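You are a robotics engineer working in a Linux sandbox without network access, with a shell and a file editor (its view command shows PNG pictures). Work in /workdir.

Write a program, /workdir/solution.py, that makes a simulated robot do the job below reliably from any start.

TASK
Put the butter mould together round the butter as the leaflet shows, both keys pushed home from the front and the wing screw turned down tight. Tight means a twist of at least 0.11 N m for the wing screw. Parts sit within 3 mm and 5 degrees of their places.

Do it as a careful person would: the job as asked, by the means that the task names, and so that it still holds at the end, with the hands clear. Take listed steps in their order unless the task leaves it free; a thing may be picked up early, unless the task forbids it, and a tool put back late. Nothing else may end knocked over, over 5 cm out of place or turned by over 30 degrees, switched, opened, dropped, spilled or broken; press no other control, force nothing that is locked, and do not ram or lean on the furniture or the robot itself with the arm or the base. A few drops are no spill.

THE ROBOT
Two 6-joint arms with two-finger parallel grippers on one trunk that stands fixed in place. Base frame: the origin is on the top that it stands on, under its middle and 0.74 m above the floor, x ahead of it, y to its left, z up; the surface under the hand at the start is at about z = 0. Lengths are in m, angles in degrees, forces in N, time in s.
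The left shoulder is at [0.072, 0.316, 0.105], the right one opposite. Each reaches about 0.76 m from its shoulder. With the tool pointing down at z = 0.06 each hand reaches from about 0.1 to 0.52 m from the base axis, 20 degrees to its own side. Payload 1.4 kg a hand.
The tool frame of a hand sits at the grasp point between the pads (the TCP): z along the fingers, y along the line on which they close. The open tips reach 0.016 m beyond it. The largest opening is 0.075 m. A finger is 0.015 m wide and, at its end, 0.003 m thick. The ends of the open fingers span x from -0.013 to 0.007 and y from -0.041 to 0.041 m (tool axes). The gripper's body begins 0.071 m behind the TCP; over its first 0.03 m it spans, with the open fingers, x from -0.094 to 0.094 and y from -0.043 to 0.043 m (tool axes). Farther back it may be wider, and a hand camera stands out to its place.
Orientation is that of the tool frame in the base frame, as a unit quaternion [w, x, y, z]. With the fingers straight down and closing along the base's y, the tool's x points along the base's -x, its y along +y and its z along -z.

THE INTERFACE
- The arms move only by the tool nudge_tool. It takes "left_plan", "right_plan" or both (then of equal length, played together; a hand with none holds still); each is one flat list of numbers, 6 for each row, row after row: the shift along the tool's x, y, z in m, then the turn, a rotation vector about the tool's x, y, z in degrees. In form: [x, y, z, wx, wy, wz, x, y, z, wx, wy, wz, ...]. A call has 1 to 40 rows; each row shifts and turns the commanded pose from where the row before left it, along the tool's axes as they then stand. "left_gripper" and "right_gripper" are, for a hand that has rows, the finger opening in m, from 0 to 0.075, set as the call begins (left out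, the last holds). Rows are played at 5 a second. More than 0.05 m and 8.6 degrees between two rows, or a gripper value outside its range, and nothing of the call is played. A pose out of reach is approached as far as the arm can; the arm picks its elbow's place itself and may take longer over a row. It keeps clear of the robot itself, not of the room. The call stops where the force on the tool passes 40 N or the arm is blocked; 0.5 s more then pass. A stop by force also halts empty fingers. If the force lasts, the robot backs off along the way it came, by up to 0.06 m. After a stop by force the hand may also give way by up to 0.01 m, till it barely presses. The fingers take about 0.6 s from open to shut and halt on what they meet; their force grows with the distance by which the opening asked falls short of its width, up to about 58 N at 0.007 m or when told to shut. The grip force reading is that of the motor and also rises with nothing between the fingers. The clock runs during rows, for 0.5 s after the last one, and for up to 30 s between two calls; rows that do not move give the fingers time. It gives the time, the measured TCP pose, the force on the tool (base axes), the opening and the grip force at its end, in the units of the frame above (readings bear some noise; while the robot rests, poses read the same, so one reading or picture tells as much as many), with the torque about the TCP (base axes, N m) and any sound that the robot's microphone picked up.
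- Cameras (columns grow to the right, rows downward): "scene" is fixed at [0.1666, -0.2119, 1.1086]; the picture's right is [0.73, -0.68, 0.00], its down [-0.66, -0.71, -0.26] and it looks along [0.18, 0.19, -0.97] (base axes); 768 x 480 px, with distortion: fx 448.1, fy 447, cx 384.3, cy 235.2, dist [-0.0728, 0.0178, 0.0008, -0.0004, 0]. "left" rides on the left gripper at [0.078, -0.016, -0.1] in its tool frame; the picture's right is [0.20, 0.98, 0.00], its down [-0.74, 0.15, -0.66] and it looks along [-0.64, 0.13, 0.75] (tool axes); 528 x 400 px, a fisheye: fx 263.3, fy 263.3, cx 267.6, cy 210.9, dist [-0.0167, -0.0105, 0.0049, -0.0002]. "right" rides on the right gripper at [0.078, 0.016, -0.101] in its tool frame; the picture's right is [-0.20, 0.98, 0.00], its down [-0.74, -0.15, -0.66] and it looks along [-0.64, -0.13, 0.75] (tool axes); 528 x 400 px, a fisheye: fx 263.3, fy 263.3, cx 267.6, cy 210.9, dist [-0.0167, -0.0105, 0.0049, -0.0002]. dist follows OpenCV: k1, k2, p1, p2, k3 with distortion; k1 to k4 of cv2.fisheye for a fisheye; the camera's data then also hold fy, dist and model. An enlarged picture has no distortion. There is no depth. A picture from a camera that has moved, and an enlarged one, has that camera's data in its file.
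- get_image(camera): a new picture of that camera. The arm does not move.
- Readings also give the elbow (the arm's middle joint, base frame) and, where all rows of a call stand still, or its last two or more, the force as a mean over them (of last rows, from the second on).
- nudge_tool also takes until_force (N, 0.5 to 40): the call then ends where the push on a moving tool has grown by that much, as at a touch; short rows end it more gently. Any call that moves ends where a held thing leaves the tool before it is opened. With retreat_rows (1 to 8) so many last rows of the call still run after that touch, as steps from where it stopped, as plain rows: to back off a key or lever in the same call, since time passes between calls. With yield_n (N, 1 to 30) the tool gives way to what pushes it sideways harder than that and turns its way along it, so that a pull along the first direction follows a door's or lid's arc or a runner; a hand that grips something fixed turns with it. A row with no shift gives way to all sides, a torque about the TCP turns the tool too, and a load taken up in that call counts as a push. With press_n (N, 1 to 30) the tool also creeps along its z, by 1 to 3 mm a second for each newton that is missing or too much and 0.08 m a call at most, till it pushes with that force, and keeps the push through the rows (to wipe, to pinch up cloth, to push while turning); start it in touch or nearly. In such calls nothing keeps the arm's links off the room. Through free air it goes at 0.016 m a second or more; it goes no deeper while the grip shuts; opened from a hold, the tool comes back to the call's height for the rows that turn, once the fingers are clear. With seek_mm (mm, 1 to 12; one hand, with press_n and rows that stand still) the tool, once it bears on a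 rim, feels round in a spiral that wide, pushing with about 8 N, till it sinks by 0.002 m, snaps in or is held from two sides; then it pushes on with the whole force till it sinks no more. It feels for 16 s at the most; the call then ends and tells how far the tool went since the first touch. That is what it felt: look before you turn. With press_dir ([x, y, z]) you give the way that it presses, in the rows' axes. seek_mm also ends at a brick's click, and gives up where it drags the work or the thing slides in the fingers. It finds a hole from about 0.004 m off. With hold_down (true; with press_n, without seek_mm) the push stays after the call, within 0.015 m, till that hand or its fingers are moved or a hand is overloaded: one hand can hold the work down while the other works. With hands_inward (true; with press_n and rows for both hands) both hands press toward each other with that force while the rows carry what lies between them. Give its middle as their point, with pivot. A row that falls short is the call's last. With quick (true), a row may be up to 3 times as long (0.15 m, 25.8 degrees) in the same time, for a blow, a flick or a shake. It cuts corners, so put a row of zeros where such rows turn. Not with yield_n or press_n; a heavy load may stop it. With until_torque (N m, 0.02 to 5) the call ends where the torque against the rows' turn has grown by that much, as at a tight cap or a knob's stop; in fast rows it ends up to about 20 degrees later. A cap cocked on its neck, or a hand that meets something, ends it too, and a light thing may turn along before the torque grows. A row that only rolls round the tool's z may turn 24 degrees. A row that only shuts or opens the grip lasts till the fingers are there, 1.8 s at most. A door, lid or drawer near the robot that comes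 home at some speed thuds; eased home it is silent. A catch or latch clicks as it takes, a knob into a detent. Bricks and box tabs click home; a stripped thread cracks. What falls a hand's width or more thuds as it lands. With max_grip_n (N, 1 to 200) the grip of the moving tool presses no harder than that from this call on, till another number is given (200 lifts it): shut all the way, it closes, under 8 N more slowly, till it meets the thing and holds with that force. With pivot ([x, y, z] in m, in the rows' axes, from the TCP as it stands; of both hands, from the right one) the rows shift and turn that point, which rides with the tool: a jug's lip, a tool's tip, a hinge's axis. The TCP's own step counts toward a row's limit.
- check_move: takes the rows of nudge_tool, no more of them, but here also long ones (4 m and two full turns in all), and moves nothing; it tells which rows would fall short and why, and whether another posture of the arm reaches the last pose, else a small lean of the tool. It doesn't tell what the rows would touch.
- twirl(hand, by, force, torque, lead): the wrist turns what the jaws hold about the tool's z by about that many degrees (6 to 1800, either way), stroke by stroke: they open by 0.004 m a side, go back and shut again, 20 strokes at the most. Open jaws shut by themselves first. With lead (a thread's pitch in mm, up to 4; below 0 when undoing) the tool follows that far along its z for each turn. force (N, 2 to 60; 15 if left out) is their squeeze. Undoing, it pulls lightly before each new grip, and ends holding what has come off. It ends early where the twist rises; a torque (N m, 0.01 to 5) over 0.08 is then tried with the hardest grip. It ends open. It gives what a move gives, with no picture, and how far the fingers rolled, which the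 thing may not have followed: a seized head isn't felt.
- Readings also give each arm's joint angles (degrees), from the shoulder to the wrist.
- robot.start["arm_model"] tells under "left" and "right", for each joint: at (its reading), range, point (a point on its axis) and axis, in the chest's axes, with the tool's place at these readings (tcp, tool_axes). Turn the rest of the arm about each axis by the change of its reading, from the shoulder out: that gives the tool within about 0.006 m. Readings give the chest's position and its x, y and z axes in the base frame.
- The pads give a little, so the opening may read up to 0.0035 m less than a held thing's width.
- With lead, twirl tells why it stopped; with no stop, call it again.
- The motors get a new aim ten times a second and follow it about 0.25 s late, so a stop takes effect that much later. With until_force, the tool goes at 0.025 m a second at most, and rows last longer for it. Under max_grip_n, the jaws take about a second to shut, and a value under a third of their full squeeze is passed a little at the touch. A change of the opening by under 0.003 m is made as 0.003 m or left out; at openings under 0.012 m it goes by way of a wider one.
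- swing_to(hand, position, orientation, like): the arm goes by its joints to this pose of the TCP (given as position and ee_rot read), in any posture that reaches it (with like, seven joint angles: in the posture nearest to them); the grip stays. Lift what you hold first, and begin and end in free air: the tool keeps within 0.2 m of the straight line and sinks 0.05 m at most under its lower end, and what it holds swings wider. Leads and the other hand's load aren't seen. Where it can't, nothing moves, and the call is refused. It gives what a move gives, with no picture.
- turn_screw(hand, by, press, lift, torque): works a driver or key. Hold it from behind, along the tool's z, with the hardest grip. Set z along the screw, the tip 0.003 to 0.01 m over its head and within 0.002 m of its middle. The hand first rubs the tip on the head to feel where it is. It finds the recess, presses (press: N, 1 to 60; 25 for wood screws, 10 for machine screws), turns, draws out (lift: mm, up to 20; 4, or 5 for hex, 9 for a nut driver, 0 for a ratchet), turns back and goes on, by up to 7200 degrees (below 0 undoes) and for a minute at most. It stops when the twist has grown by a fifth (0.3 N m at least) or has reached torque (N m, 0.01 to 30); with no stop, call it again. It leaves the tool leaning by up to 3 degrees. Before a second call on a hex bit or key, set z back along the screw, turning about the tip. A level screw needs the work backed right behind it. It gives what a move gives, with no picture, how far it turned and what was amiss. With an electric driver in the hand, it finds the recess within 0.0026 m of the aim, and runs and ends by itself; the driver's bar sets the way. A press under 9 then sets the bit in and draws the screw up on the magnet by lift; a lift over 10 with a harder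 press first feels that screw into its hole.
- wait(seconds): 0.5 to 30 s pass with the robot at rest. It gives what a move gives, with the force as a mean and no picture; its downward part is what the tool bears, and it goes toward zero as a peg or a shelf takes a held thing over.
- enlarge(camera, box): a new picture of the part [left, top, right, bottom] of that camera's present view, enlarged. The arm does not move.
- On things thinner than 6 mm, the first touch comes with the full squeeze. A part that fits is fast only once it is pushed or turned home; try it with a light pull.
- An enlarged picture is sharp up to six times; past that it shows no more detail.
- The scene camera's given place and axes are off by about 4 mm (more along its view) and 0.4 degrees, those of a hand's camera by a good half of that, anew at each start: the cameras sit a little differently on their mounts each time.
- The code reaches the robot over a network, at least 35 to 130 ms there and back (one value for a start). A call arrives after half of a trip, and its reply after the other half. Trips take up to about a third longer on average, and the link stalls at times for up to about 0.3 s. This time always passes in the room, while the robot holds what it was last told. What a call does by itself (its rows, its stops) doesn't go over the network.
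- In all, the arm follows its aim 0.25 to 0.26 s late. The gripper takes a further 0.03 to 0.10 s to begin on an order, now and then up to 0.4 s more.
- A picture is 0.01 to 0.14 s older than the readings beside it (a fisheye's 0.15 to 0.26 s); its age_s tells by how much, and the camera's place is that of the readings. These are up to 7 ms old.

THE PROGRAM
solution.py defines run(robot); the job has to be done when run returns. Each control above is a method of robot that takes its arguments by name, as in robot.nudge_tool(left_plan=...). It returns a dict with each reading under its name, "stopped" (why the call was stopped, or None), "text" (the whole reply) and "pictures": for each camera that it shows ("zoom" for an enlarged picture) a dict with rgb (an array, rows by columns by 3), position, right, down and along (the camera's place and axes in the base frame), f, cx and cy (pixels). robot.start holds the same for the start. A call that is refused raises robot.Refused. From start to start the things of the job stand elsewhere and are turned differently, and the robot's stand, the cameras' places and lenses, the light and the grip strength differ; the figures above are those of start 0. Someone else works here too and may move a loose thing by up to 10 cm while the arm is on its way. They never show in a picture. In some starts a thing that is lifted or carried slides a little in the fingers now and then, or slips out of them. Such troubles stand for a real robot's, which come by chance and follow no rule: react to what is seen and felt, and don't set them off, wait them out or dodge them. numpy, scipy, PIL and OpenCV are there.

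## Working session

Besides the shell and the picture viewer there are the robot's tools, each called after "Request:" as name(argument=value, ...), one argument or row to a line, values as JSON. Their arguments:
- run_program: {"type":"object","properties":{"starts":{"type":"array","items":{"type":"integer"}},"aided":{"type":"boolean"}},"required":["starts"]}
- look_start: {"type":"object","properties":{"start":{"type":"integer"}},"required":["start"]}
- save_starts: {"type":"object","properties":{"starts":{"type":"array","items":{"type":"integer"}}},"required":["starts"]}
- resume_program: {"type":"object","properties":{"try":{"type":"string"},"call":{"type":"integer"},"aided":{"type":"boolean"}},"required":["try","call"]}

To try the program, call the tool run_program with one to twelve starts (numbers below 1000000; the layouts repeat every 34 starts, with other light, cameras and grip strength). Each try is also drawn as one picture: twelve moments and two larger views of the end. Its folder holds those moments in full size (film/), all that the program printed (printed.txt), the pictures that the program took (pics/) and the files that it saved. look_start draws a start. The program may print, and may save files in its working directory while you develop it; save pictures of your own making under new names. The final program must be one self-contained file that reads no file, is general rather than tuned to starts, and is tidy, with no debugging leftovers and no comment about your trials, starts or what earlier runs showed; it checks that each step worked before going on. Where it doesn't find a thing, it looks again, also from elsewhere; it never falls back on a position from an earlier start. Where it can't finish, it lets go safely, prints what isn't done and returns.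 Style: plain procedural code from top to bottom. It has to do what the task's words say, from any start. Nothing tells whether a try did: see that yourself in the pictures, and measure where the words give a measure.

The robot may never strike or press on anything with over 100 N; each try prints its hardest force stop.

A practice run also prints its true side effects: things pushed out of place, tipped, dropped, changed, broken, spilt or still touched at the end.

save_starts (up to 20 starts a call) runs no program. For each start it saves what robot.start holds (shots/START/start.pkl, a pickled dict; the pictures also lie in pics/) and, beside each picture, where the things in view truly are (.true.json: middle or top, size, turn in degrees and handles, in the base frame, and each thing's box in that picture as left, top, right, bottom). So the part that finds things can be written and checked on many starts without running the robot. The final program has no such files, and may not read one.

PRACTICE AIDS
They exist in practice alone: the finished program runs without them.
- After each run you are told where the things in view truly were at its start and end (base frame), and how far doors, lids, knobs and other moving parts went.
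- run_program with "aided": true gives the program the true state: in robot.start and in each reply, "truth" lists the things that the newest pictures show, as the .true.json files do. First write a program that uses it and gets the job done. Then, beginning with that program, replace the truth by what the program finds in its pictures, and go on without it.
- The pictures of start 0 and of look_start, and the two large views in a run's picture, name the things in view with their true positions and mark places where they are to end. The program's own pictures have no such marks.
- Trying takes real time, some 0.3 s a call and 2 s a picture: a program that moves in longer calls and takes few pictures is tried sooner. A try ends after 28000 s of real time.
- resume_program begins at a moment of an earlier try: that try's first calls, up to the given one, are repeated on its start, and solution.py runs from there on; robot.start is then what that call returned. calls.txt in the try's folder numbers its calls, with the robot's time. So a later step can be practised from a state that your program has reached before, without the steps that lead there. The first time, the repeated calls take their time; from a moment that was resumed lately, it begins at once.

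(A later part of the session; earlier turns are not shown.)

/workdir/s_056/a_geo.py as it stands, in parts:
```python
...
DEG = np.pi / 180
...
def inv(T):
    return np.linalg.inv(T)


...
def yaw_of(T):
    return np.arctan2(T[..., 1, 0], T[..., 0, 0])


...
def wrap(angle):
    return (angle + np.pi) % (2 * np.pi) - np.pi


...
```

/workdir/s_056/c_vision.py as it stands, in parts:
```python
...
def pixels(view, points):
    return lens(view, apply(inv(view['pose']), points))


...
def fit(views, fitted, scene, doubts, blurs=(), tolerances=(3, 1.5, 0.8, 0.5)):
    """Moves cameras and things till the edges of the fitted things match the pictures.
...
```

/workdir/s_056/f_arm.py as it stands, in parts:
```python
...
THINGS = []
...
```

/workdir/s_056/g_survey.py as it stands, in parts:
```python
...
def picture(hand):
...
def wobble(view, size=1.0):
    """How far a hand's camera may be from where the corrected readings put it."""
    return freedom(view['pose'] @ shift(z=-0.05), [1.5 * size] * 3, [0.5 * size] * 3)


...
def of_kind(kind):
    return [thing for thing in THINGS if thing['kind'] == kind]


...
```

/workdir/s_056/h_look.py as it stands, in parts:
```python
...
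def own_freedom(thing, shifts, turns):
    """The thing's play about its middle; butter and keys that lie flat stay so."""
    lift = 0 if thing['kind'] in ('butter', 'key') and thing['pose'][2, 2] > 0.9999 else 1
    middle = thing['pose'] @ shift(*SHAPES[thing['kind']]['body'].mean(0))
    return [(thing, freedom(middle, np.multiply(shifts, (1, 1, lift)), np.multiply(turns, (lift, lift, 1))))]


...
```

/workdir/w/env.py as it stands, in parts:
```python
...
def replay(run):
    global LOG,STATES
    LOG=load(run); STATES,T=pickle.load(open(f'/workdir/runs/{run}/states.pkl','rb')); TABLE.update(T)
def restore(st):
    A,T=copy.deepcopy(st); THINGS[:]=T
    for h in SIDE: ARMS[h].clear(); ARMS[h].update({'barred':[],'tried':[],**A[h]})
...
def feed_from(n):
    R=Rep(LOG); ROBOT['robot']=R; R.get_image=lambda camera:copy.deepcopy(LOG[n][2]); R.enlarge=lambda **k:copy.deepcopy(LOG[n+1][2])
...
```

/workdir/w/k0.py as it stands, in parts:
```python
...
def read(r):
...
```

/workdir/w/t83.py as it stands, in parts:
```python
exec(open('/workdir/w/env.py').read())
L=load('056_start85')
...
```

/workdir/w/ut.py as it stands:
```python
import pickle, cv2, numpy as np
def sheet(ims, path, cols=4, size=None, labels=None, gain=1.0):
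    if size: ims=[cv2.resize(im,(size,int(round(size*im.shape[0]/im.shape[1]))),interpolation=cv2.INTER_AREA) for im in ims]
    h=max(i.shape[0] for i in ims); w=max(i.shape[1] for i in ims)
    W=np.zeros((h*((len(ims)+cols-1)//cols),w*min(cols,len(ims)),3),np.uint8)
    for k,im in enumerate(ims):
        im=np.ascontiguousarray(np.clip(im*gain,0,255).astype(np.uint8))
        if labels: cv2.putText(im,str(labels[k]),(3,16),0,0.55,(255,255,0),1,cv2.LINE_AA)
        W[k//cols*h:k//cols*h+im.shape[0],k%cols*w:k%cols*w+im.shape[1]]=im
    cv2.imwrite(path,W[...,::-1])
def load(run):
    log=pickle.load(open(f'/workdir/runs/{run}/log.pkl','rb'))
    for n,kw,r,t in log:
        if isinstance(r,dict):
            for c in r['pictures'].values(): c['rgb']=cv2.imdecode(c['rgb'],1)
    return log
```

```bash
cd /workdir; cat w/env.py; cat s/h_look.py
```

```text
import time,sys,glob
for f in sorted(glob.glob('/workdir/s/[a-x]_*.py'))+['/workdir/w/ut.py','/workdir/w/dv.py']: exec(compile(open(f).read(),f,'exec'))
np.set_printoptions(precision=2, suppress=True, linewidth=200)
def err(t,tr):
    k={'full rack':'rack'}.get(t['kind'],t['kind'])
    c=[u for u in tr if u['kind']==k]
    if not c: return '?'
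    at=middle_of(t) if k!='leaflet' else t['pose'][:3,3]
    u=min(c,key=lambda u:norm(at[:2]-u['centre'][:2])); d=norm(at[:2]-u['centre'][:2])*1e3
    a=wrap(yaw_of(t['pose'])-yaw_of(u['pose']))/DEG
    if k not in('key','rack','leaflet','base'): a=(a+90)%180-90
    return ('!!' if d>25 or abs(a)>10 else '')+f"{d:.0f}/{a:.0f}/{t.get('match',0):.2f}/{t.get('colour',0):.1f}"
class Rep:
    Refused=KeyError
    def __init__(s,log): s.log=log; s.start=log[0][2]
def survey_views(run):
    log=load(run); R=Rep(log); THINGS.clear()
    for a in ARMS.values(): a['offset']=np.zeros(6)
    begin(R); V=[]
    for n,kw,r,t in log[1:]:
        if n=='nudge_tool' and isinstance(r,dict): take_readings(r)
        elif n=='get_image' and kw['camera']!='scene': R.get_image=lambda camera:r; V.append(picture(kw['camera']))
        if len(V)==8: break
    return V
def replay(run):
    global LOG,STATES
    LOG=load(run); STATES,T=pickle.load(open(f'/workdir/runs/{run}/states.pkl','rb')); TABLE.update(T)
def restore(st):
    A,T=copy.deepcopy(st); THINGS[:]=T
    for h in SIDE: ARMS[h].clear(); ARMS[h].update({'barred':[],'tried':[],**A[h]})
import copy
def state_at(call): return [s for s in STATES if s[0]<=call][-1]
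def feed_from(n):
    R=Rep(LOG); ROBOT['robot']=R; R.get_image=lambda camera:copy.deepcopy(LOG[n][2]); R.enlarge=lambda **k:copy.deepcopy(LOG[n+1][2])
def relook(call):
    n,before,k,hand,a,kw,after=state_at(call); restore(before); feed_from(n); subject=THINGS[k] if k is not None else None
    return glance(hand,subject,*a,**kw),subject,hand
def shown(call,both=True):
    n,before,k,hand,a,kw,after=state_at(call); restore(after); feed_from(n); v=picture(hand); z=enlarged(v,np.zeros((1,3)))
    things=([THINGS[k]]+([THINGS[k]['on']] if 'on' in THINGS[k] else []) if k is not None else [])+([ARMS[hand]['load']] if ARMS[hand]['load'] else [])
    return [overlay(w,things,THINGS) for w in ([v,z] if both else [z])]


# ---------------------------------------------------------------- looking from close by

JOINT_PLAY = np.array([0.7, 0.6, 0.6, 0.7, 1.0, 1.0]) * DEG


def group_of(thing):
    """The carrier that a thing stands on, or the thing itself, and all that stands on it."""
    root = thing.get('on', thing)
    return [root] + [other for other in THINGS if other.get('on') is root]


def own_freedom(thing, shifts, turns):
    """The thing's play about its middle; butter and keys that lie flat stay so."""
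    lift = 0 if thing['kind'] in ('butter', 'key') and thing['pose'][2, 2] > 0.9999 else 1
    middle = thing['pose'] @ shift(*SHAPES[thing['kind']]['body'].mean(0))
    return [(thing, freedom(middle, np.multiply(shifts, (1, 1, lift)), np.multiply(turns, (lift, lift, 1))))]


def in_fingers(hand, size):
    """The ways in which the load can slide and swivel between the pads; a round boss can also spin."""
    load = ARMS[hand]['load']
    spin = freedom(load['pose'], (0, 0, 0), (0, 0, 3 * size * (load['kind'] == 'press')))
    return [(load, np.c_[freedom(tool(hand), (3 * size, 0, 3 * size), (0, 3 * size, 0)), spin])]


def find_load(hand, view):
    """Follows the load in the fingers, and searches for it if it has slid."""
    load = ARMS[hand]['load']
    load['pose'], usual = tool(hand) @ ARMS[hand]['seat'], load['match']
    start, found = load['pose'], []
    for size, drop in ((0.5, 0), (1.5, 0), (1.5, 0.008), (1.5, 0.016)):
        load['pose'] = shift(z=-drop) @ start
        fit([view], [load], THINGS, [in_fingers(hand, size)], (9, 5, 3) if size > 1 else (), (2, 1.2, 0.8))
        found.append((load['match'] + 0.04 * (size < 1) - 2 * drop, load['pose']))
        if size < 1 and load['match'] > usual - 0.04:
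            break
    load['pose'] = max(found, key=lambda pair: pair[0])[1]


def find_on_carrier(thing, view):
    """Searches round a thing's place on its carrier; it has left that place only if it fits clearly better elsewhere."""
    start, found = thing['pose'], []
    tries = dict(butter=[UPRIGHT], key=[UPRIGHT], screw=turn('z', np.arange(-90, 90, 15) * DEG)).get(thing['kind'], shift(z=np.array((0, 0.008, 0.016))))
    for size, change in [(0.15, UPRIGHT)] + [(1, change) for change in tries]:
        thing['pose'] = start @ change
        doubt = own_freedom(thing, size * np.array((4, 4, 3)), size * np.array((4, 5, 4)))
        fit([view], [thing], THINGS, [doubt], (9, 5, 3) if size == 1 else (), (2, 1.2, 0.8))
        found.append((thing['match'] + 0.12 * (size < 1), thing['pose'] if size == 1 else start))
        if size < 1 and thing['match'] > 0.7:
            break
    thing['pose'] = max(found, key=lambda pair: pair[0])[1]


def glance(hand, subject=None, rough=False, loose=0.0, astray=False):
    """Fits a picture: the arm's true posture, where the subject stands, and how the load sits in the fingers.

    With rough, the subject may be a good way off; loose tells how much play it has on its carrier, astray that it may have left
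    its place there."""
    arm, views = ARMS[hand], [picture(hand)]
    load = [arm['load']] if arm['load'] else []
    group = group_of(subject) if subject else []
    others = [(member, inv(group[0]['pose']) @ member['pose']) for member in group[1:] if member is not subject]
    offset = arm['offset']

    def doubts(size):
        joints = together(views + load, joint_twists(hand, arm['q']) * JOINT_PLAY)
        own = [own_freedom(subject, loose * np.array((1, 1, 0.6)), [0.8 * loose] * 3)] if loose and size == 1 else []
        return [joints] + ([together(group, sliding(group[0], 3 * size, 1.5 * size))] if group else []) + own

    close_up = (load or [subject])[0]
    if rough and group and not load:
        offset = offset + JOINT_PLAY * fit(views, group, THINGS, doubts(2.5), (13, 9, 5, 3), (2.5, 1.5))[0]
    corners = apply(close_up['pose'], SHAPES[close_up['kind']]['corners'])
    views.append(enlarged(views[0], np.vstack([corners, corners - 0.012 * UP])))
    in_hand, askew = [], freedom(tool(hand), (0, 0.3, 0), (0.3, 0, 0.3))
    if astray:
        find_on_carrier(subject, views[1])
    if load:
        find_load(hand, views[1])
        if rough and group:
            offset = offset + JOINT_PLAY * fit(views[:1], group, THINGS, doubts(2.5), (13, 9, 5, 3), (2.5, 1.5))[0]
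        load[0]['leash'], in_hand = 1.0, [in_fingers(hand, 0.2), [(load[0], askew)]]
    rattle = [own_freedom(member, (0.5, 0.5, 0), (0.3, 0, 0.3)) for member, _ in others]
    x = fit(views, group + load, THINGS, doubts(1) + rattle + in_hand, tolerances=(4, 2, 1, 0.6))
    set_offset(hand, offset + JOINT_PLAY * x[0])
    for member, place in others:
        member['pose'] = group[0]['pose'] @ place
    if load:
        del load[0]['leash']
        from_tool = arm['mount'] @ inv(views[0]['pose'])
        arm.update(held=from_tool @ load[0]['pose'], seat=from_tool @ screw_motion(-askew @ x[-1]) @ load[0]['pose'])
        load[0]['pose'] = tool(hand) @ arm['held']
    return views


def look(hand, subject, rough=False, loose=0.0, astray=False):
    """Glances at a thing, after a poor fit anew and with a wider search; one that turns out far from its place counts as moved."""
    root = subject.get('on', subject)
    place = inv(root['pose']) @ subject['pose']
    expected = inv(tool(hand)) @ subject['pose']
    for repeat in range(3):
        subject['pose'] = root['pose'] @ place
        views = glance(hand, subject, rough or repeat > 0, loose, astray)
        if root['weakest'] > 0.55:
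            break
    if norm((inv(tool(hand)) @ root['pose'] @ place - expected)[:3, 3]) > 0.03 and not root.get('confirmed'):
        root['match'] = 0
    if has_moved(root):
        subject['pose'] = root['pose'] @ place
    return views


def shows(thing, least=0.45):
    return thing['match'] > least and thing['edges'] > 12


def has_moved(root):
    """Whether the last picture speaks against the place of a thing on the table; one whose place a search has confirmed is trusted more."""
    return root['match'] < 0.45 or root['weakest'] < (0.2 if root.get('confirmed') else 0.38)


def check_sight(thing, least=0.45):
    """Notes a thing, or its carrier, as lost if the last picture did not show it."""
    root = thing.get('on', thing)
    if has_moved(root) or not shows(thing, least):
        (root if has_moved(root) else thing)['lost'] = True
        raise Trouble(f"the {thing['kind']} is not where it was")


def check_neighbours(view, *but):
    """Notes as lost a thing near the hand that this picture does not show in its place."""
    for root in [] if ARMS[OTHER[view['hand']]]['load'] else standing(*but, *of_kind('leaflet'), *of_kind('slab')):
        reach = 0.2 + norm(SHAPES[root['kind']]['high'][:2])
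        if 'on' not in root and not root.get('confirmed') and norm((middle_of(root) - tool(view['hand'])[:3, 3])[:2]) < reach:
            group, own = group_of(root), dict(view)
            poses = [member['pose'] for member in group]
            fit([own], group, THINGS, [together(group, sliding(root, 5, 2)), [(own, wobble(own))]], (9, 5, 3), (2, 1.2))
            for member, pose in zip(group, poses):
                member['pose'] = pose
            if root['edges'] > 30:
                check_sight(root, 0)


def check_load(hand):
    part = ARMS[hand]['load']
    part['doubts'] = 0 if shows(part, 0.4) else part['doubts'] + 1
    if part['doubts']:
        raise Trouble(f"the {part['kind']} is not in the fingers as it was taken")


def viewpoint(target, views, sides):
    """A hand and a clear posture whose camera looks at the target from one of these sides, and from elsewhere than these views."""
    rng, options = np.random.default_rng(len(views)), []
    for hand, arm in ARMS.items():
        q = rng.uniform(np.array([-100, -45, -45, 30, -45, -105]) * DEG, np.array([100, 50, 40, 83, 45, 105]) * DEG, (20000, 6))
        eye = forward(hand, q) @ arm['mount']
        seen, at = apply(inv(eye), target[None])[:, 0], eye[:, :3, 3]
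        cost = 3 * norm(unit(seen) - (0, -0.35, 0.94)) + 4 * np.abs(norm(seen) - 0.33) + 2 * (1 - (unit(at - target) @ np.transpose(sides)).max(1))
        cost += sum(np.exp(-norm(at - view['pose'][:3, 3]) / 0.08) for view in views) + 2 * bool(arm['load']) + 0.15 * np.abs(q - arm['aim']).max(1)
        best = np.argsort(cost)[:400]
        best = best[(clearance(hand, q[best], balls_of(hand), surroundings(hand), 0.15) > 0.03) & (room(hand, q[best]) > DEG)]
        sight = target + (at[best, None] - target) * np.linspace(0.15, 0.8, 14)[:, None]
        own, radii = arm_balls(links(hand, q[best]), np.zeros((0, 4)))
        past = np.minimum(distance(np.concatenate([FIXTURES, PARKED_WALLS[OTHER[hand]]]), sight), (norm(sight[:, :, None] - own[:, None]) - radii).min(2))
        cost[best] += 4 * np.clip(1 - past.min(1) / 0.03, 0, 1)
        options += [(cost[k], hand, q[k]) for k in best]
    if not options:
        raise Trouble('there is no clear place to look from')
    return min(options, key=lambda option: option[0])[1:]


def go_to_see(target, views=(), sides=(UP,)):
    hand, q = viewpoint(target, views, sides)
    park(OTHER[hand])
    travel(hand, q, UP)
    return hand


def inspect(part):
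    """Looks at a part on its carrier from a good viewpoint: a board from its broad side, which shows a raised end."""
    sides = unit(UP + np.outer((0.9, -0.9), part['pose'][:3, 1]) * (part['kind'] in BOARDS))
    return look(go_to_see(middle_of(part), (), sides), part, True, 1.0, True)


def misplacement(kind, pose, goal):
    """How far each corner of a thing is from where it should be, in the goal's axes."""
    low, high = SHAPES[kind]['low'], SHAPES[kind]['high']
    corners = np.transpose(grid(*zip(low, high)))
    return apply(inv(goal) @ pose, corners) - corners
```

```bash
cd /workdir; ls runs/056_start84/film; python3 -c "
from PIL import Image
im=Image.open('runs/056_start84/film.png'); print(im.size)"; sed -n '95,170p' s/e_clear.py; grep -n "'key'\|'bar'\|'base'" -A4 s/b_shapes.py | head -60
```

```text
00_0s.png
01_42s.png
02_105s.png
03_133s.png
04_188s.png
05_262s.png
06_372s.png
07_515s.png
08_708s.png
09_831s.png
10_970s.png
11_1126s.png
(1280, 1000)
    i, tilt, yaw, lean = grid(np.arange(len(points)), *(np.array(angles) * DEG for angles in (tilts, yaws, leans)))
    at = np.array(points)[i] * MM
    return turn('z', yaw) @ shift(at[:, 0], 0, at[:, 1]) @ turn('x', lean) @ turn('y', -tilt) @ turn('x', np.pi)


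def part_type(width, opening, force, *ranked):
    """The fingers open to opening and shut with this force.

    Grips come with a cost; those that cost 1 or more lean or lie off the middle, and only serve to bring a part within better reach."""
    grips, costs = np.concatenate([grips for _, grips in ranked]), np.concatenate([np.full(len(grips), cost) for cost, grips in ranked])
    awkward = costs + 0.8 * np.arccos(np.clip(-grips[:, 2, 2], -1, 1))
    return dict(width=width * MM, opening=opening * MM, force=force, grips=grips, final=costs < 1, awkward=awkward)


FIRM, GENTLE = 200, 4
TILTS, FEW_TILTS = (0, 8, -8, 16, -16, 25, -25, 35, -35), (0, -18, -35)
PARTS = {
    'pattern': part_type(52, 75, FIRM, (0, grips_at([(0, 18)], TILTS)), (0.35, grips_at([(35, 20)], (15, 17))), (1, grips_at([(0, 20)], FEW_TILTS, leans=(5, -5)))),
    'butter': part_type(50, 72, GENTLE, (0, grips_at([(0, 23)], TILTS)), (0.15, grips_at([(0, 28)], TILTS)), (0.3, grips_at([(9, 32), (13, 31)], (0, -3))),
                        (1, grips_at([(0, 28)], FEW_TILTS, leans=(7, -7)))),
    'side': part_type(10, 28, FIRM, (0, grips_at([(68, 56)], TILTS)), (0.9, grips_at([(0, 68), (12, 68)], TILTS))),
    'end': part_type(10, 28, FIRM, (0, grips_at([(0, 51)], TILTS)), (0.1, grips_at([(10, 51)], TILTS)), (0.5, grips_at([(0, 58), (10, 58)], TILTS))),
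    'press': part_type(25.8, 46, FIRM, (0, grips_at([(0, 29)], TILTS, range(0, 360, 45))), (0.3, grips_at([(0, 33)], TILTS, range(0, 360, 45)))),
    'bar': part_type(54, 75, FIRM, (0, grips_at([(0, 18)], TILTS)), (1, grips_at([(0, 22)], FEW_TILTS, leans=(7, -7))),
                     (1, grips_at([(45, 18), (-45, 18)], FEW_TILTS)), (1.3, grips_at([(80, 18), (-80, 18)], FEW_TILTS))),
    'key': part_type(14, 36, FIRM, (0, shift(y=-0.025) @ grips_at([(0, 19.5)], (-27, -33, -38), (-90,))), (0, shift(y=-0.018) @ grips_at([(0, 19)], (0, 15, -15, -30), (90, -90))),
                     (1, shift(y=-0.018) @ grips_at([(0, 22)], FEW_TILTS, (90, -90), (12, -12)))),
    'screw': part_type(50, 72, FIRM, (0, grips_at([(0, 36)], TILTS, (90, -90))),
                       (0, shift(z=0.042) @ grips_at([(0, 0)], (72, -72, 82, -82, 93, -93, 105, -105), (90, -90)) @ shift(z=-0.01))),
}


def grips_round(width, across, xs, ys, zs):
    """Grips from all sides, shallow and deep, round each of these points of a part; they close along one of its axes."""
    x, y, z, roll, flip, depth = grid(xs, ys, zs, np.arange(0, 360, 15) * DEG, (0, np.pi), (3.5, 10))
    axis = dict(x=turn('z', np.pi / 2), y=np.eye(4), z=turn('x', np.pi / 2))[across]
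    grips = shift(x * MM, y * MM, z * MM) @ axis @ turn('y', roll) @ turn('z', flip) @ shift(z=(depth - 16) * MM)
    return dict(width=width * MM, opening=min(width + 20, 75) * MM, force=FIRM, grips=grips, awkward=0.5 * (depth < 5))


SPARE_GRIPS = {  # for a part that has fallen; the other hand then takes it over
    'pattern': (grips_round(52, 'y', (-36, 36), [0], [6]), grips_round(12, 'z', (-38, 38), (-16, 16), [6])),
    'butter': (),
    'side': (grips_round(64, 'z', (-35, 0, 35), [0], [32]), grips_round(10, 'y', (-67, -35, 35, 67), [0], (9, 30, 55))),
    'end': (grips_round(56, 'z', (-45, -17, 17, 45), [0], [28]), grips_round(10, 'y', (-45, 0, 45), [0], (9, 46))),
    'press': (grips_round(52, 'y', (-35, 35), [0], [5]), grips_round(10, 'z', (-38, 38), (-16, 16), [5])),
    'bar': (grips_round(54, 'y', (-60, 60), [0], [8]), grips_round(16, 'z', (-60, 60), (-17, 17), [8])),
    'key': (grips_round(6.9, 'x', [0], (9, 14), [4.5]), grips_round(9, 'z', [0], (9, 14), [4.5])),
    'screw': (grips_round(15.2, 'x', [0], [0], [9]), grips_round(15.2, 'y', [0], [0], [9])),
}


def step(name, kind, place, hover, near, let_go, within, beside=0, bear=0):
    """A part's place on the base, with two stations on the way there and the least and most height at which it is let go (mm).

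    Within tells for these two heights how far off the part may be seen if it has not caught on the way. A part that hides its
    place is aimed from beside it; one that slides in level bears down on its way."""
    turns = {'key': [0], 'screw': range(0, 360, 30)}.get(kind, [0, 180])
    return dict(name=name, kind=kind, places=flat(place[0] * MM, place[1] * MM, (place[3] + np.array(turns)) * DEG) @ shift(z=place[2] * MM),
                hover=np.array(hover) * MM, near=np.array(near) * MM, let_go=np.array(let_go) * MM, within=np.array(within) * MM,
                beside=beside * MM, bear=bear * MM)


STEPS = (
    step('pattern block', 'pattern', (0, 0, 31.9, 0), (0, 0, 30), (0, 0, 10.5), (-1, 0), (3.2, 3.2)),
    step('butter', 'butter', (0, 0, 43.9, 0), (0, 0, 25), (0, 0, 4), (-1.5, -1.5), (3, 3)),
    step('back side', 'side', (0, 32.03, 23.3, 0), (0, 10, 66), (0, 0, 12), (1, 4.5), (4.8, 6.5)),
    step('front side', 'side', (0, -32.03, 23.3, 0), (0, -10, 66), (0, 0, 12), (1, 4.5), (4.8, 6.5)),
    step('first end board', 'end', (55.05, 0, 31.9, 90), (0, 0, 72), (0, 0, 59), (3, 16), (8, 21)),
    step('second end board', 'end', (-55.05, 0, 31.9, 90), (0, 0, 72), (0, 0, 59), (3, 16), (8, 21)),
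    step('pressing block', 'press', (0, 0, 75.9, 0), (0, 0, 32), (0, 0, 16), (0, 3), (4, 7)),
    step('bridge bar', 'bar', (0, 0, 115.9, 0), (0, 0, 62), (0, 0, 47), (-1, 2), (5, 7), beside=45),
    step('first key', 'key', (100, -0.45, 131.9, 0), (0, -56, 18), (0, -45, 3), (-7, -7), (16, 16), bear=4),
    step('second key', 'key', (-100, -0.45, 131.9, 0), (0, -56, 18), (0, -45, 3), (-7, -7), (16, 16), bear=4),
    step('wing screw', 'screw', (0, 0, 122.5, 0), (0, 0, 28), (0, 0, 13.5), (-2, -2), (3.2, 3.2)),
)
139:    'base': shape('wood', base_prisms()),
140:    'bar': shape('wood', [prism(rect(248, 54, 6.5), 0, 16, holes=[rect(21.25, 15.17, at=(x, 0)) for x in (-100, 100)] + [disc(8.6)], bevel=0.5)]),
141-    'side': shape('wood', BOARDS['side']),
142-    'end': shape('wood', BOARDS['end']),
143:    'key': shape('walnut', [prism(rect(14, 20, at=(0, -16.5)), 0, 18, bevel=2.4), prism(mirrored([(3.45, -6.5), (3.45, 18.5), (1.85, 26.5)]), 0, 9, bevel=0.5)], MM),
144-    'press': shape('wood', [prism(rect(98, 52), 0, 10.1, bevel=1), prism(disc(12.9), 10.1, 34, bevel=1)]),
145-    'pattern': shape('walnut', [prism(rect(98, 52), 0, 12, bevel=1)], printed=[rect(90.4, 45.1), rect(87.6, 42.4)] + [disc(3.95, at, 16) for at in disc(11.5, corners=8)]),
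146-    'butter': shape('butter', [prism(rect(95.6, 50.8), 0, 32.2, bevel=3.2)]),
147-    'screw': shape('walnut', [prism(rect(50, 24, 7.2, (0, 42)), -7, 7, 'y', bevel=1.6), prism(disc(13), 21.7, 30), prism(disc(7.6), 0, 21.7)], MM),
```

```bash
cd /workdir; cat > w/t84.py <<'E'
exec(open('/workdir/w/env.py').read())
run=sys.argv[1]; first=int(sys.argv[2])
replay(run); ims=[];lab=[]
for st in STATES:
    n,before,k,hand,a,kw,after=st
    if n<first: continue
    restore(after); feed_from(n); v=picture(hand)
    base=of_kind('base')[0]; out=[]
    for key in of_kind('key'):
        if key.get('on') is not base: continue
        own=dict(v); bar=of_kind('bar')[0]
        p0=key['pose'].copy()
        fit([own],[key,bar,base],THINGS,[[(own,wobble(own))],own_freedom(key,(2,2,1),(3,3,6)),own_freedom(bar,(1,1,1),(.3,.3,1))],(5,3),(2,1.2,0.8))
        T=inv(base['pose'])@key['pose']; B=inv(base['pose'])@bar['pose']
        px=pixels(own,key['pose'][None,:3,3])[0]
        if key['edges']>25: out.append(f"x{T[0,3]*1e3:6.1f} y{T[1,3]*1e3:5.1f} yaw{yaw_of(T)/DEG:5.1f} m{key['match']:.2f}/{key['edges']} bar {B[0,3]*1e3:.1f} {B[1,3]*1e3:.1f} {B[2,3]*1e3:.1f} {wrap(2*yaw_of(B))/2/DEG:.1f}")
    print(n,hand,THINGS[k]['kind'] if k is not None else '-', ' | '.join(out))
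E
python3 w/t84.py 056_start84 560; python3 -c "
from PIL import Image
im=Image.open('runs/056_start84/film.png'); im.crop((0,600,1280,1000)).save('w/a.png')"
```

```text
564 left key x 100.2 y -0.6 yaw  2.1 m0.66/61 bar -0.0 0.4 116.2 0.2
570 right key 
573 right key 
579 right - 
583 right - 
594 left key 
597 left key 
600 left key 
603 left key 
606 left key 
612 left - 
616 left base x 101.0 y -0.6 yaw  2.2 m0.62/45 bar -0.0 0.4 116.4 0.0
619 left base x 100.9 y -0.4 yaw  2.2 m0.66/44 bar -0.1 0.4 116.4 0.1
623 left base x 101.0 y -0.5 yaw  2.2 m0.66/49 bar 0.0 0.6 116.4 0.0
626 left base x 100.9 y -0.4 yaw  2.2 m0.64/48 bar 0.0 0.4 116.4 0.2
633 left base x 100.1 y  1.0 yaw -1.9 m0.61/34 bar 0.2 0.7 116.4 -0.1
640 left key x 100.4 y -0.4 yaw  1.4 m0.66/45 bar -0.1 0.7 116.3 -0.1 | x-101.9 y -8.7 yaw  2.8 m0.76/44 bar -0.2 0.9 116.3 -0.1
643 left key x 100.6 y -0.3 yaw  2.0 m0.68/48 bar -0.1 0.6 116.5 0.1 | x-100.7 y -9.5 yaw  0.3 m0.71/49 bar -0.2 0.8 116.7 0.1
650 left key x 100.6 y -0.3 yaw  2.3 m0.65/50 bar -0.1 0.7 116.5 -0.1 | x-100.3 y  0.4 yaw  1.8 m0.66/50 bar -0.2 0.9 116.5 -0.1
654 left screw 
657 left screw 
660 left screw 
663 left screw 
669 left - 
673 left bar x 100.0 y -0.6 yaw  2.6 m0.70/71 bar -0.1 0.8 116.4 -0.2 | x-100.2 y  0.2 yaw -0.1 m0.76/62 bar -0.1 0.8 116.5 -0.2
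676 left bar x 100.0 y -0.4 yaw  2.9 m0.72/59 bar -0.1 0.8 116.3 -0.2 | x-100.4 y  0.1 yaw -0.3 m0.79/66 bar -0.1 0.9 116.5 -0.1
680 left bar x 100.0 y -0.6 yaw  2.9 m0.71/82 bar -0.1 0.7 116.4 -0.2 | x-100.3 y  0.5 yaw -1.5 m0.75/57 bar -0.1 0.7 116.6 -0.2
683 left bar x 100.0 y -0.6 yaw  2.6 m0.72/80 bar -0.2 0.7 116.4 -0.2 | x-100.3 y  0.5 yaw -0.8 m0.76/58 bar -0.2 0.8 116.5 -0.2
686 left bar x 100.0 y -0.6 yaw  2.6 m0.72/82 bar -0.2 0.7 116.5 -0.2 | x-100.6 y  0.4 yaw -0.6 m0.77/58 bar -0.3 0.7 116.7 -0.2
690 left bar x 100.0 y -1.2 yaw  3.0 m0.72/87 bar -0.1 0.7 116.5 -0.2 | x-101.1 y -0.5 yaw -1.6 m0.77/52 bar -0.1 0.8 116.6 -0.3
696 left screw x 100.5 y -1.1 yaw  2.3 m0.72/48 bar 0.2 0.4 116.3 0.0
700 left screw x 100.5 y -1.5 yaw  3.2 m0.75/55 bar 0.0 0.5 115.9 0.0 | x-100.7 y -1.3 yaw  0.1 m0.78/45 bar 0.1 0.7 115.8 -0.0
703 left screw x 100.7 y -1.6 yaw  2.5 m0.76/66 bar 0.0 0.5 116.1 0.1 | x-100.7 y -1.2 yaw  0.8 m0.78/34 bar 0.2 0.7 116.4 0.1
728 left screw x 100.5 y -2.7 yaw  1.4 m0.81/82 bar -0.0 0.1 116.0 -0.2 | x-100.2 y -0.9 yaw  0.6 m0.80/35 bar 0.3 0.2 116.3 -0.3
753 left screw x 100.8 y -2.9 yaw  1.1 m0.79/69 bar 0.2 0.2 116.2 -0.5 | x-100.5 y -1.0 yaw  0.4 m0.81/41 bar 0.3 0.3 116.4 -0.5
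777 left screw x  99.9 y -3.0 yaw  0.9 m0.80/73 bar -0.5 0.0 116.2 -0.3 | x-100.9 y -1.0 yaw -0.0 m0.79/31 bar -0.6 0.1 116.3 -0.4
801 left screw x 100.0 y -2.9 yaw  0.6 m0.78/71 bar -0.5 0.3 116.2 -0.5 | x-101.0 y -0.6 yaw -0.4 m0.79/33 bar -0.6 0.4 116.4 -0.5
825 left screw x  99.9 y -2.6 yaw  0.4 m0.81/73 bar -0.5 0.3 116.2 -0.4 | x-101.0 y -0.7 yaw -0.2 m0.77/34 bar -0.6 0.4 116.3 -0.4
850 left screw x 100.5 y -2.3 yaw  0.5 m0.77/69 bar -0.5 0.1 116.1 -0.4 | x-100.8 y -0.8 yaw -0.5 m0.77/37 bar -0.6 0.2 116.3 -0.4
874 left screw x 100.5 y -2.8 yaw  0.2 m0.82/66 bar -0.5 0.0 116.2 -0.3 | x-100.9 y -1.3 yaw -0.1 m0.78/38 bar -0.6 0.1 116.2 -0.4
898 left screw x 100.3 y -2.9 yaw -0.0 m0.83/68 bar -0.5 0.1 116.1 -0.4 | x-101.0 y -1.5 yaw -0.7 m0.80/34 bar -0.7 0.1 116.2 -0.4
922 left screw x  99.3 y -2.9 yaw  0.7 m0.68/68 bar -0.4 0.1 116.1 -0.4 | x-100.9 y -1.4 yaw -0.4 m0.78/37 bar -0.5 0.2 116.3 -0.4
946 left screw x 100.3 y -2.9 yaw -3.1 m0.81/64 bar -0.4 -0.1 116.1 -0.3 | x-100.8 y -1.1 yaw  0.0 m0.82/36 bar -0.6 0.0 116.2 -0.3
970 left screw x 100.3 y -2.8 yaw -4.0 m0.81/66 bar -0.5 -0.3 116.3 -0.1 | x-100.9 y -1.5 yaw -0.2 m0.81/36 bar -0.6 -0.3 116.4 -0.1
1002 left screw x 100.2 y -3.1 yaw -4.1 m0.85/73 bar -0.5 0.1 116.1 -0.3 | x-101.0 y -0.7 yaw -0.4 m0.78/31 bar -0.6 0.2 116.3 -0.4
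1013 left screw x 100.7 y -0.5 yaw -3.8 m0.64/41 bar -0.1 -0.1 116.1 -0.3 | x-100.6 y -0.6 yaw -0.4 m0.71/39 bar -0.1 -0.2 116.3 -0.4
```

View /workdir/w/a.png

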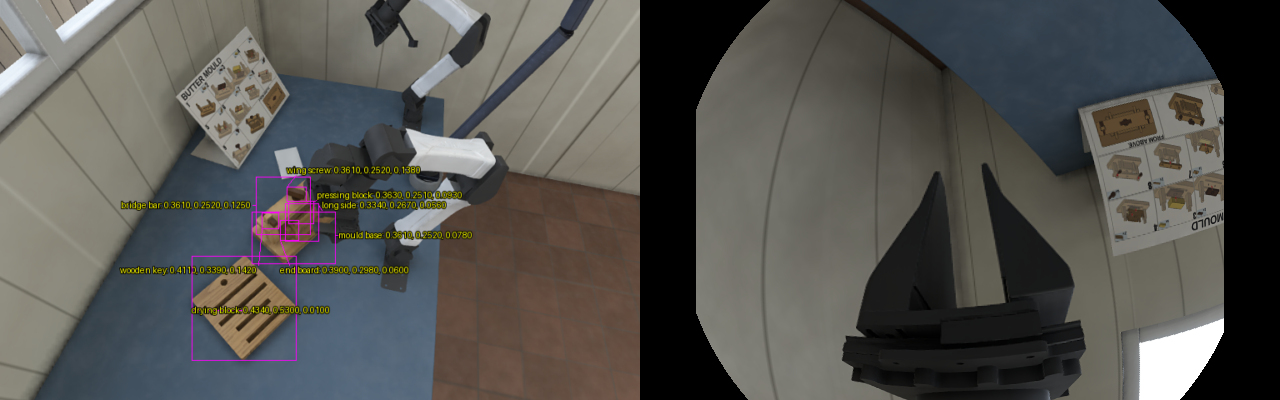

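```bash
cd /workdir; grep -n "def base_prisms" -A22 s/b_shapes.py; for s in 82 83 86 87 88 89 90 91; do echo == $s; python3 w/t84.py 056_start$s 500 | grep "left screw\|right screw" | grep yaw | tail -2; done
```

```text
121:def base_prisms():
122-    grooves = [rect(151.3, 11.16, at=(0, y)) for y in (-32.03, 32.03)]
123-    prisms = [prism(rect(250, 140, 8.3), 0, 23.3, bevel=3.3), prism(rect(250, 140, 8.3), 23.3, 31.9, holes=grooves)]
124-    for side in (-1, 1):
125-        tenon = mirrored([(10, 115.9), (10, 153.1), (7.8, 156.5)]) + (100 * side, 0)
126-        prisms += [prism(rect(23.9, 31.7, at=(100 * side, 0)), 31.9, 115.9, bevel=0.7),
127-                   prism(tenon, -6.95, 6.95, 'y', [rect(8.4, 11.5, at=(100 * side, 137.65))], 0.7),
128-                   prism(disc(3.9, (30 * side, 0), 16), 31.9, 37.5), prism(disc(2.4, (30 * side, 0), 16), 37.5, 39.4)]
129-    return prisms
130-
131-
132-BOARDS = {kind: [prism(mirrored(half), -5, 5, 'y', bevel=0.55)] for kind, half in (
133-    ('side', [(75, 0), (75, 64), (62.6, 64), (60.8, 60.8), (60.8, 35.5), (49.3, 35.5), (49.3, 60.8), (47.5, 64)]),
134-    ('end', [(24.6, 0), (26.4, 3.2), (26.4, 28.75), (37.7, 28.75), (37.7, 3.2), (39.5, 0), (52, 0), (52, 56)]))}
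135-RACK_SLOTS = (('end', -81.4, 107.2), ('end', -41.4, 107.2), ('side', -1.3, 153.4), ('side', 38.7, 153.4))
136-RACK = [prism(rect(180, 207, 6.1), 0, 5, bevel=1.5),
137-        prism(rect(180, 207, 6.1), 5, 18.9, holes=[rect(length, 12.65, at=(0, y)) for _, y, length in RACK_SLOTS], bevel=0.2)]
138-SHAPES = {
139-    'base': shape('wood', base_prisms()),
140-    'bar': shape('wood', [prism(rect(248, 54, 6.5), 0, 16, holes=[rect(21.25, 15.17, at=(x, 0)) for x in (-100, 100)] + [disc(8.6)], bevel=0.5)]),
141-    'side': shape('wood', BOARDS['side']),
142-    'end': shape('wood', BOARDS['end']),
143-    'key': shape('walnut', [prism(rect(14, 20, at=(0, -16.5)), 0, 18, bevel=2.4), prism(mirrored([(3.45, -6.5), (3.45, 18.5), (1.85, 26.5)]), 0, 9, bevel=0.5)], MM),
== 82
1005 left screw x  99.6 y -0.4 yaw -0.2 m0.79/61 bar -0.7 0.6 116.0 0.1
1033 right screw x  99.8 y -1.1 yaw  0.9 m0.71/39 bar -0.2 0.4 116.3 -0.2 | x-100.5 y -0.2 yaw  0.2 m0.71/49 bar -0.4 0.4 116.4 -0.2
== 83
1094 left screw x -99.8 y -0.7 yaw  0.0 m0.83/74 bar 0.5 0.2 115.9 -0.0
1123 right screw x 100.3 y -0.7 yaw  0.1 m0.80/36 bar -0.1 0.2 115.9 -0.2 | x-100.3 y -0.9 yaw  0.6 m0.77/28 bar -0.1 0.3 116.0 -0.2
== 86
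1094 left screw x 100.0 y -0.5 yaw  3.5 m0.79/45 bar 0.4 0.9 116.1 -0.1 | x-100.2 y -1.5 yaw  0.6 m0.77/82 bar 0.5 1.0 116.1 -0.1
1122 left screw x 100.4 y -2.0 yaw  1.3 m0.77/42 bar 0.3 -0.5 116.1 -0.2 | x -99.5 y -0.3 yaw  0.6 m0.73/48 bar 0.4 -0.6 116.2 -0.2
== 87
1131 left screw x  99.6 y -1.2 yaw -0.2 m0.75/85 bar -0.6 0.7 116.1 -0.3
1155 left screw x-100.4 y -0.2 yaw -1.5 m0.65/60 bar -0.4 0.3 116.2 -0.3 | x 100.0 y -2.0 yaw -0.9 m0.70/49 bar -0.7 0.5 116.4 -0.3
== 88
953 left screw x-100.3 y -1.0 yaw -0.2 m0.78/85 bar 0.2 0.2 116.1 -0.1
979 right screw x 100.2 y -0.9 yaw -0.0 m0.75/30 bar -0.2 -0.2 116.0 -0.1
== 89
1008 left screw x -99.9 y -2.6 yaw  0.2 m0.70/91 bar 0.4 -0.0 115.6 -0.0
1033 left screw x 100.6 y -1.8 yaw  0.7 m0.82/48 bar 0.5 0.1 116.1 -0.2 | x -99.3 y -2.0 yaw -0.5 m0.65/50 bar 0.7 0.2 116.2 -0.2
== 90
1138 left screw x 100.1 y -0.4 yaw  0.2 m0.83/54 bar 0.2 0.5 116.2 -0.1 | x-100.9 y -0.5 yaw  0.7 m0.74/30 bar 0.4 0.6 116.2 -0.0
1162 right screw x 100.0 y -0.7 yaw -0.7 m0.69/35 bar -0.2 0.2 116.0 -0.2 | x-100.2 y -0.2 yaw  0.0 m0.70/43 bar -0.3 0.2 116.1 -0.2
== 91
1209 right screw x 100.8 y -2.4 yaw  1.0 m0.79/56 bar -0.4 -0.4 115.9 0.1 | x -99.8 y -2.5 yaw  0.0 m0.68/36 bar -0.7 -0.4 115.9 0.0
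1242 left screw x  99.7 y -0.3 yaw -0.2 m0.74/45 bar 0.1 0.1 115.8 -0.3 | x-100.7 y -1.1 yaw -2.1 m0.80/45 bar 0.3 0.1 115.7 -0.3
```

```bash
cd /workdir; for s in 82 83 84 86 87 88 89 90 91; do echo == $s; grep "TROUBLE\|wriggle\|push \|hand_over\|fallen_near\|found_at_home" runs/056_start$s/trace.txt | cut -c1-150; done; cat s/z_log.py | sed -n '1,122p' | grep -n "wrap\|_names\|for name" | head -20; grep -n "def choose_grip" -A16 s/i_plan.py; grep -n "def done\|def unplaced" -A4 s/*.py
```

```text
== 82
== 83
  98 TROUBLE check_neighbours the base is not where it was
 100 found_at_home False
 489 TROUBLE pick the press is not where it was
 491 found_at_home False
 507   fallen_near press [208.  50.  25.] 0.13 (202.8,54.4,12.5,-148.9) [-0.05 -0.02  1.  ] m0.82/491 gain 0.49
 521   fallen_near press [202.  54.  29.] 0.07 (210.5,47.9,0.3,-149.5) [-0.03  0.02  1.  ] m0.74/848 gain 0.40
== 84
 209   wriggle True
== 86
== 87
 338   wriggle True
 672 TROUBLE pick the key is not where it was
 674 found_at_home False
 686   fallen_near key [ 373. -201.   25.] 0.13 (293.8,-194.1,0.7,142.8) [-0.05 -0.05  1.  ] m0.89/291 gain 0.41
 700   fallen_near key [ 293. -194.   10.] 0.04 (291.3,-194.7,0.6,142.7) [-0.02  0.03  1.  ] m0.87/650 gain 0.46
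 847   wriggle True
== 88
== 89
 426 TROUBLE pick the press is not where it was
 428 found_at_home False
 444   fallen_near press [529.  40.  25.] 0.13 (518.7,16.4,4.6,-142.6) [-0.02  0.01  1.  ] m0.83/482 gain 0.50
 460   fallen_near press [518.  16.  22.] 0.07 (518.4,15.7,1.5,-142.5) [-0.01  0.02  1.  ] m0.81/814 gain 0.52
== 90
  69 push pattern (174.4,239.9,0.0,128.8)
  82 found_at_home False
  96   fallen_near pattern [195. 261.  25.] 0.13 (191.1,262.7,7.8,132.1) [-0.06 -0.03  1.  ] m0.91/386 gain 0.56
 108   fallen_near pattern [191. 263.  14.] 0.07 (192.5,265.7,-0.1,-46.6) [-0.01 -0.05  1.  ] m0.85/627 gain 0.54
 654   wriggle True
== 91
  65 push pattern (100.9,-448.6,0.0,-149.1)
  81 found_at_home False
  93   fallen_near pattern [  77. -463.   25.] 0.13 (75.6,-459.8,-3.2,31.8) [-0.05  0.08  1.  ] m0.88/350 gain 0.53
 105   fallen_near pattern [  76. -460.    3.] 0.07 (74.6,-461.7,-2.9,32.0) [-0.01 -0.    1.  ] m0.92/1516 gain 0.57
 314   wriggle False
 360   wriggle False
 565   wriggle True
 568   wriggle True
 865   wriggle True
 887   wriggle True
 920   wriggle True
32:def _wrap(name, before=None, after=None):
64:_wrap('glance', _look_before, _look_after)
65:_wrap('pick', _pick)
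66:_wrap('measure_mount', None, lambda r, hand: _say('mount', step_of(ARMS[hand]['mount'] @ inv(ARMS[hand]['given_mount'])) * np.r_[[1e3] * 3, [1 / DEG] * 3]))
67:_wrap('survey', None, lambda r: _say('survey', *[t['kind'] + _fmt(t['pose']) + f"{t.get('match', 0):.2f}" for t in THINGS], ARMS['left']['usual'] / DEG, ARMS['right']['usual'] / DEG))
68:_wrap('drag', lambda hand, base, grip, way: _say('drag', hand, _fmt(way[0]), '->', _fmt(way[-1])), lambda r, hand, base, *a: _say('  base at', _fmt(base['pose'])))
69:_wrap('set_down', lambda hand, pose, *a: _say('set_down', _fmt(pose), *a))
70:_wrap('insert', lambda hand, guide, place, task: (_L.update(goal=place), _say('insert', task['name'])))
71:_wrap('feed', None, lambda r, hand, *a: _say('  feed', np.round((forward(hand, ARMS[hand]['aim']) - tool(hand))[:3, 3] / MM, 1)))
72:_wrap('shut', None, lambda r, hand, *a: _say('  gap', round(ARMS[hand]['gap'] / MM, 1), next(c[2] for c in _L['r'].log[::-1] if hand + '_gripper_force' in c[2])[hand + '_gripper_force']))
73:_wrap('push_home', lambda key, base, task: _say('push_home', _fmt(inv(base['pose']) @ key['pose']))); _wrap('route'); _wrap('play'); _wrap('fit_part'); _wrap('fetch'); _wrap('arrange_base'); _wrap('start_screw')
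77:_wrap('do_step', lambda base, task: _mark(task['name'])); _wrap('tighten', lambda *a: _mark('tighten')); _wrap('recover', lambda: _mark('recover'))
78:_wrap('search', lambda kind, *a: _say('search', kind), lambda r, *a: _say('  found', r[0] and (_fmt(r[0]['pose']), round(r[0]['match'], 2)), len(r[1])))
79:_wrap('stroke', None, lambda r, *a: _say('  stroke', r, TWISTS['free'][-4:], TWISTS['stiff']))
80:_wrap('lettering', None, lambda r, *a: _say('lettering', round(r, 3)))
81:_wrap('push', lambda part: _say('push', part['kind'], _fmt(part['pose']))); _wrap('found_at_home', None, lambda r, *a: _say('found_at_home', r)); _wrap('inspect', lambda p: _say('inspect', p['kind'])); _wrap('wriggle', None, lambda r, *a: _say('  wriggle', r)); _wrap('refind'); _wrap('check_neighbours'); _wrap('find_missing')
84:_wrap('check_seat', None, _seat); _wrap('draw_out'); _wrap('snug_up', None, lambda r, hand: _say('  snug', ARMS[hand]['force']))
90:_wrap('fallen_near', None, _fell); _wrap('views_round', None, _viewed); _wrap('hand_over', lambda giver, *a: _say('hand_over', giver))
91:_wrap('settle', None, lambda r, part, scene: _say('  settled', _fmt(part['pose']), part['pose'][2, :3], 'on' in part and part['on']['kind']))
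92:def choose_grip(part, onward):
93-    """The hand and the grip with which the part can go straight to its place, or None."""
94-    kind = PARTS[part['kind']]
95-    take = np.array([taking_merits(hand, part, part['pose']) for hand in SIDE])
96-    worth = np.where(np.minimum(take, onward) > 0, take / 2 + onward - kind['awkward'], -9)
97-    hand, grip = np.unravel_index(worth.argmax(), worth.shape)
98-    return (list(SIDE)[hand], kind['grips'][grip]) if worth.max() > -9 else None
99-
100-
101-def spot_for_load(hand):
102-    """A free spot where the hand can set its load down with the grip it has, and how far above it the fingers have to stay."""
103-    part = ARMS[hand]['load']
104-    for rise in (0, 0.006, 0.012, 0.024):
105-        for attitude in (None, *FALLEN[part['kind']]):
106-            poses, welcome = free_spots(part, [], attitude)
107-            stations = taking_stations(shift(z=rise) @ poses @ inv(ARMS[hand]['held']))
108-            merit = merits(hand, stations, gripper_balls(hand, ARMS[hand]['gap'] + 0.007), obstacles(standing()))
s/i_plan.py:213:def done(task):
s/i_plan.py-214-    return any(thing.get('task') == task['name'] for thing in THINGS)
s/i_plan.py-215-
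s/i_plan.py-216-
s/i_plan.py:217:def unplaced(kind):
s/i_plan.py-218-    return [part for part in of_kind(kind) if 'task' not in part]
s/i_plan.py-219-
s/i_plan.py-220-
s/i_plan.py-221-def mould_at(pose, task):
```

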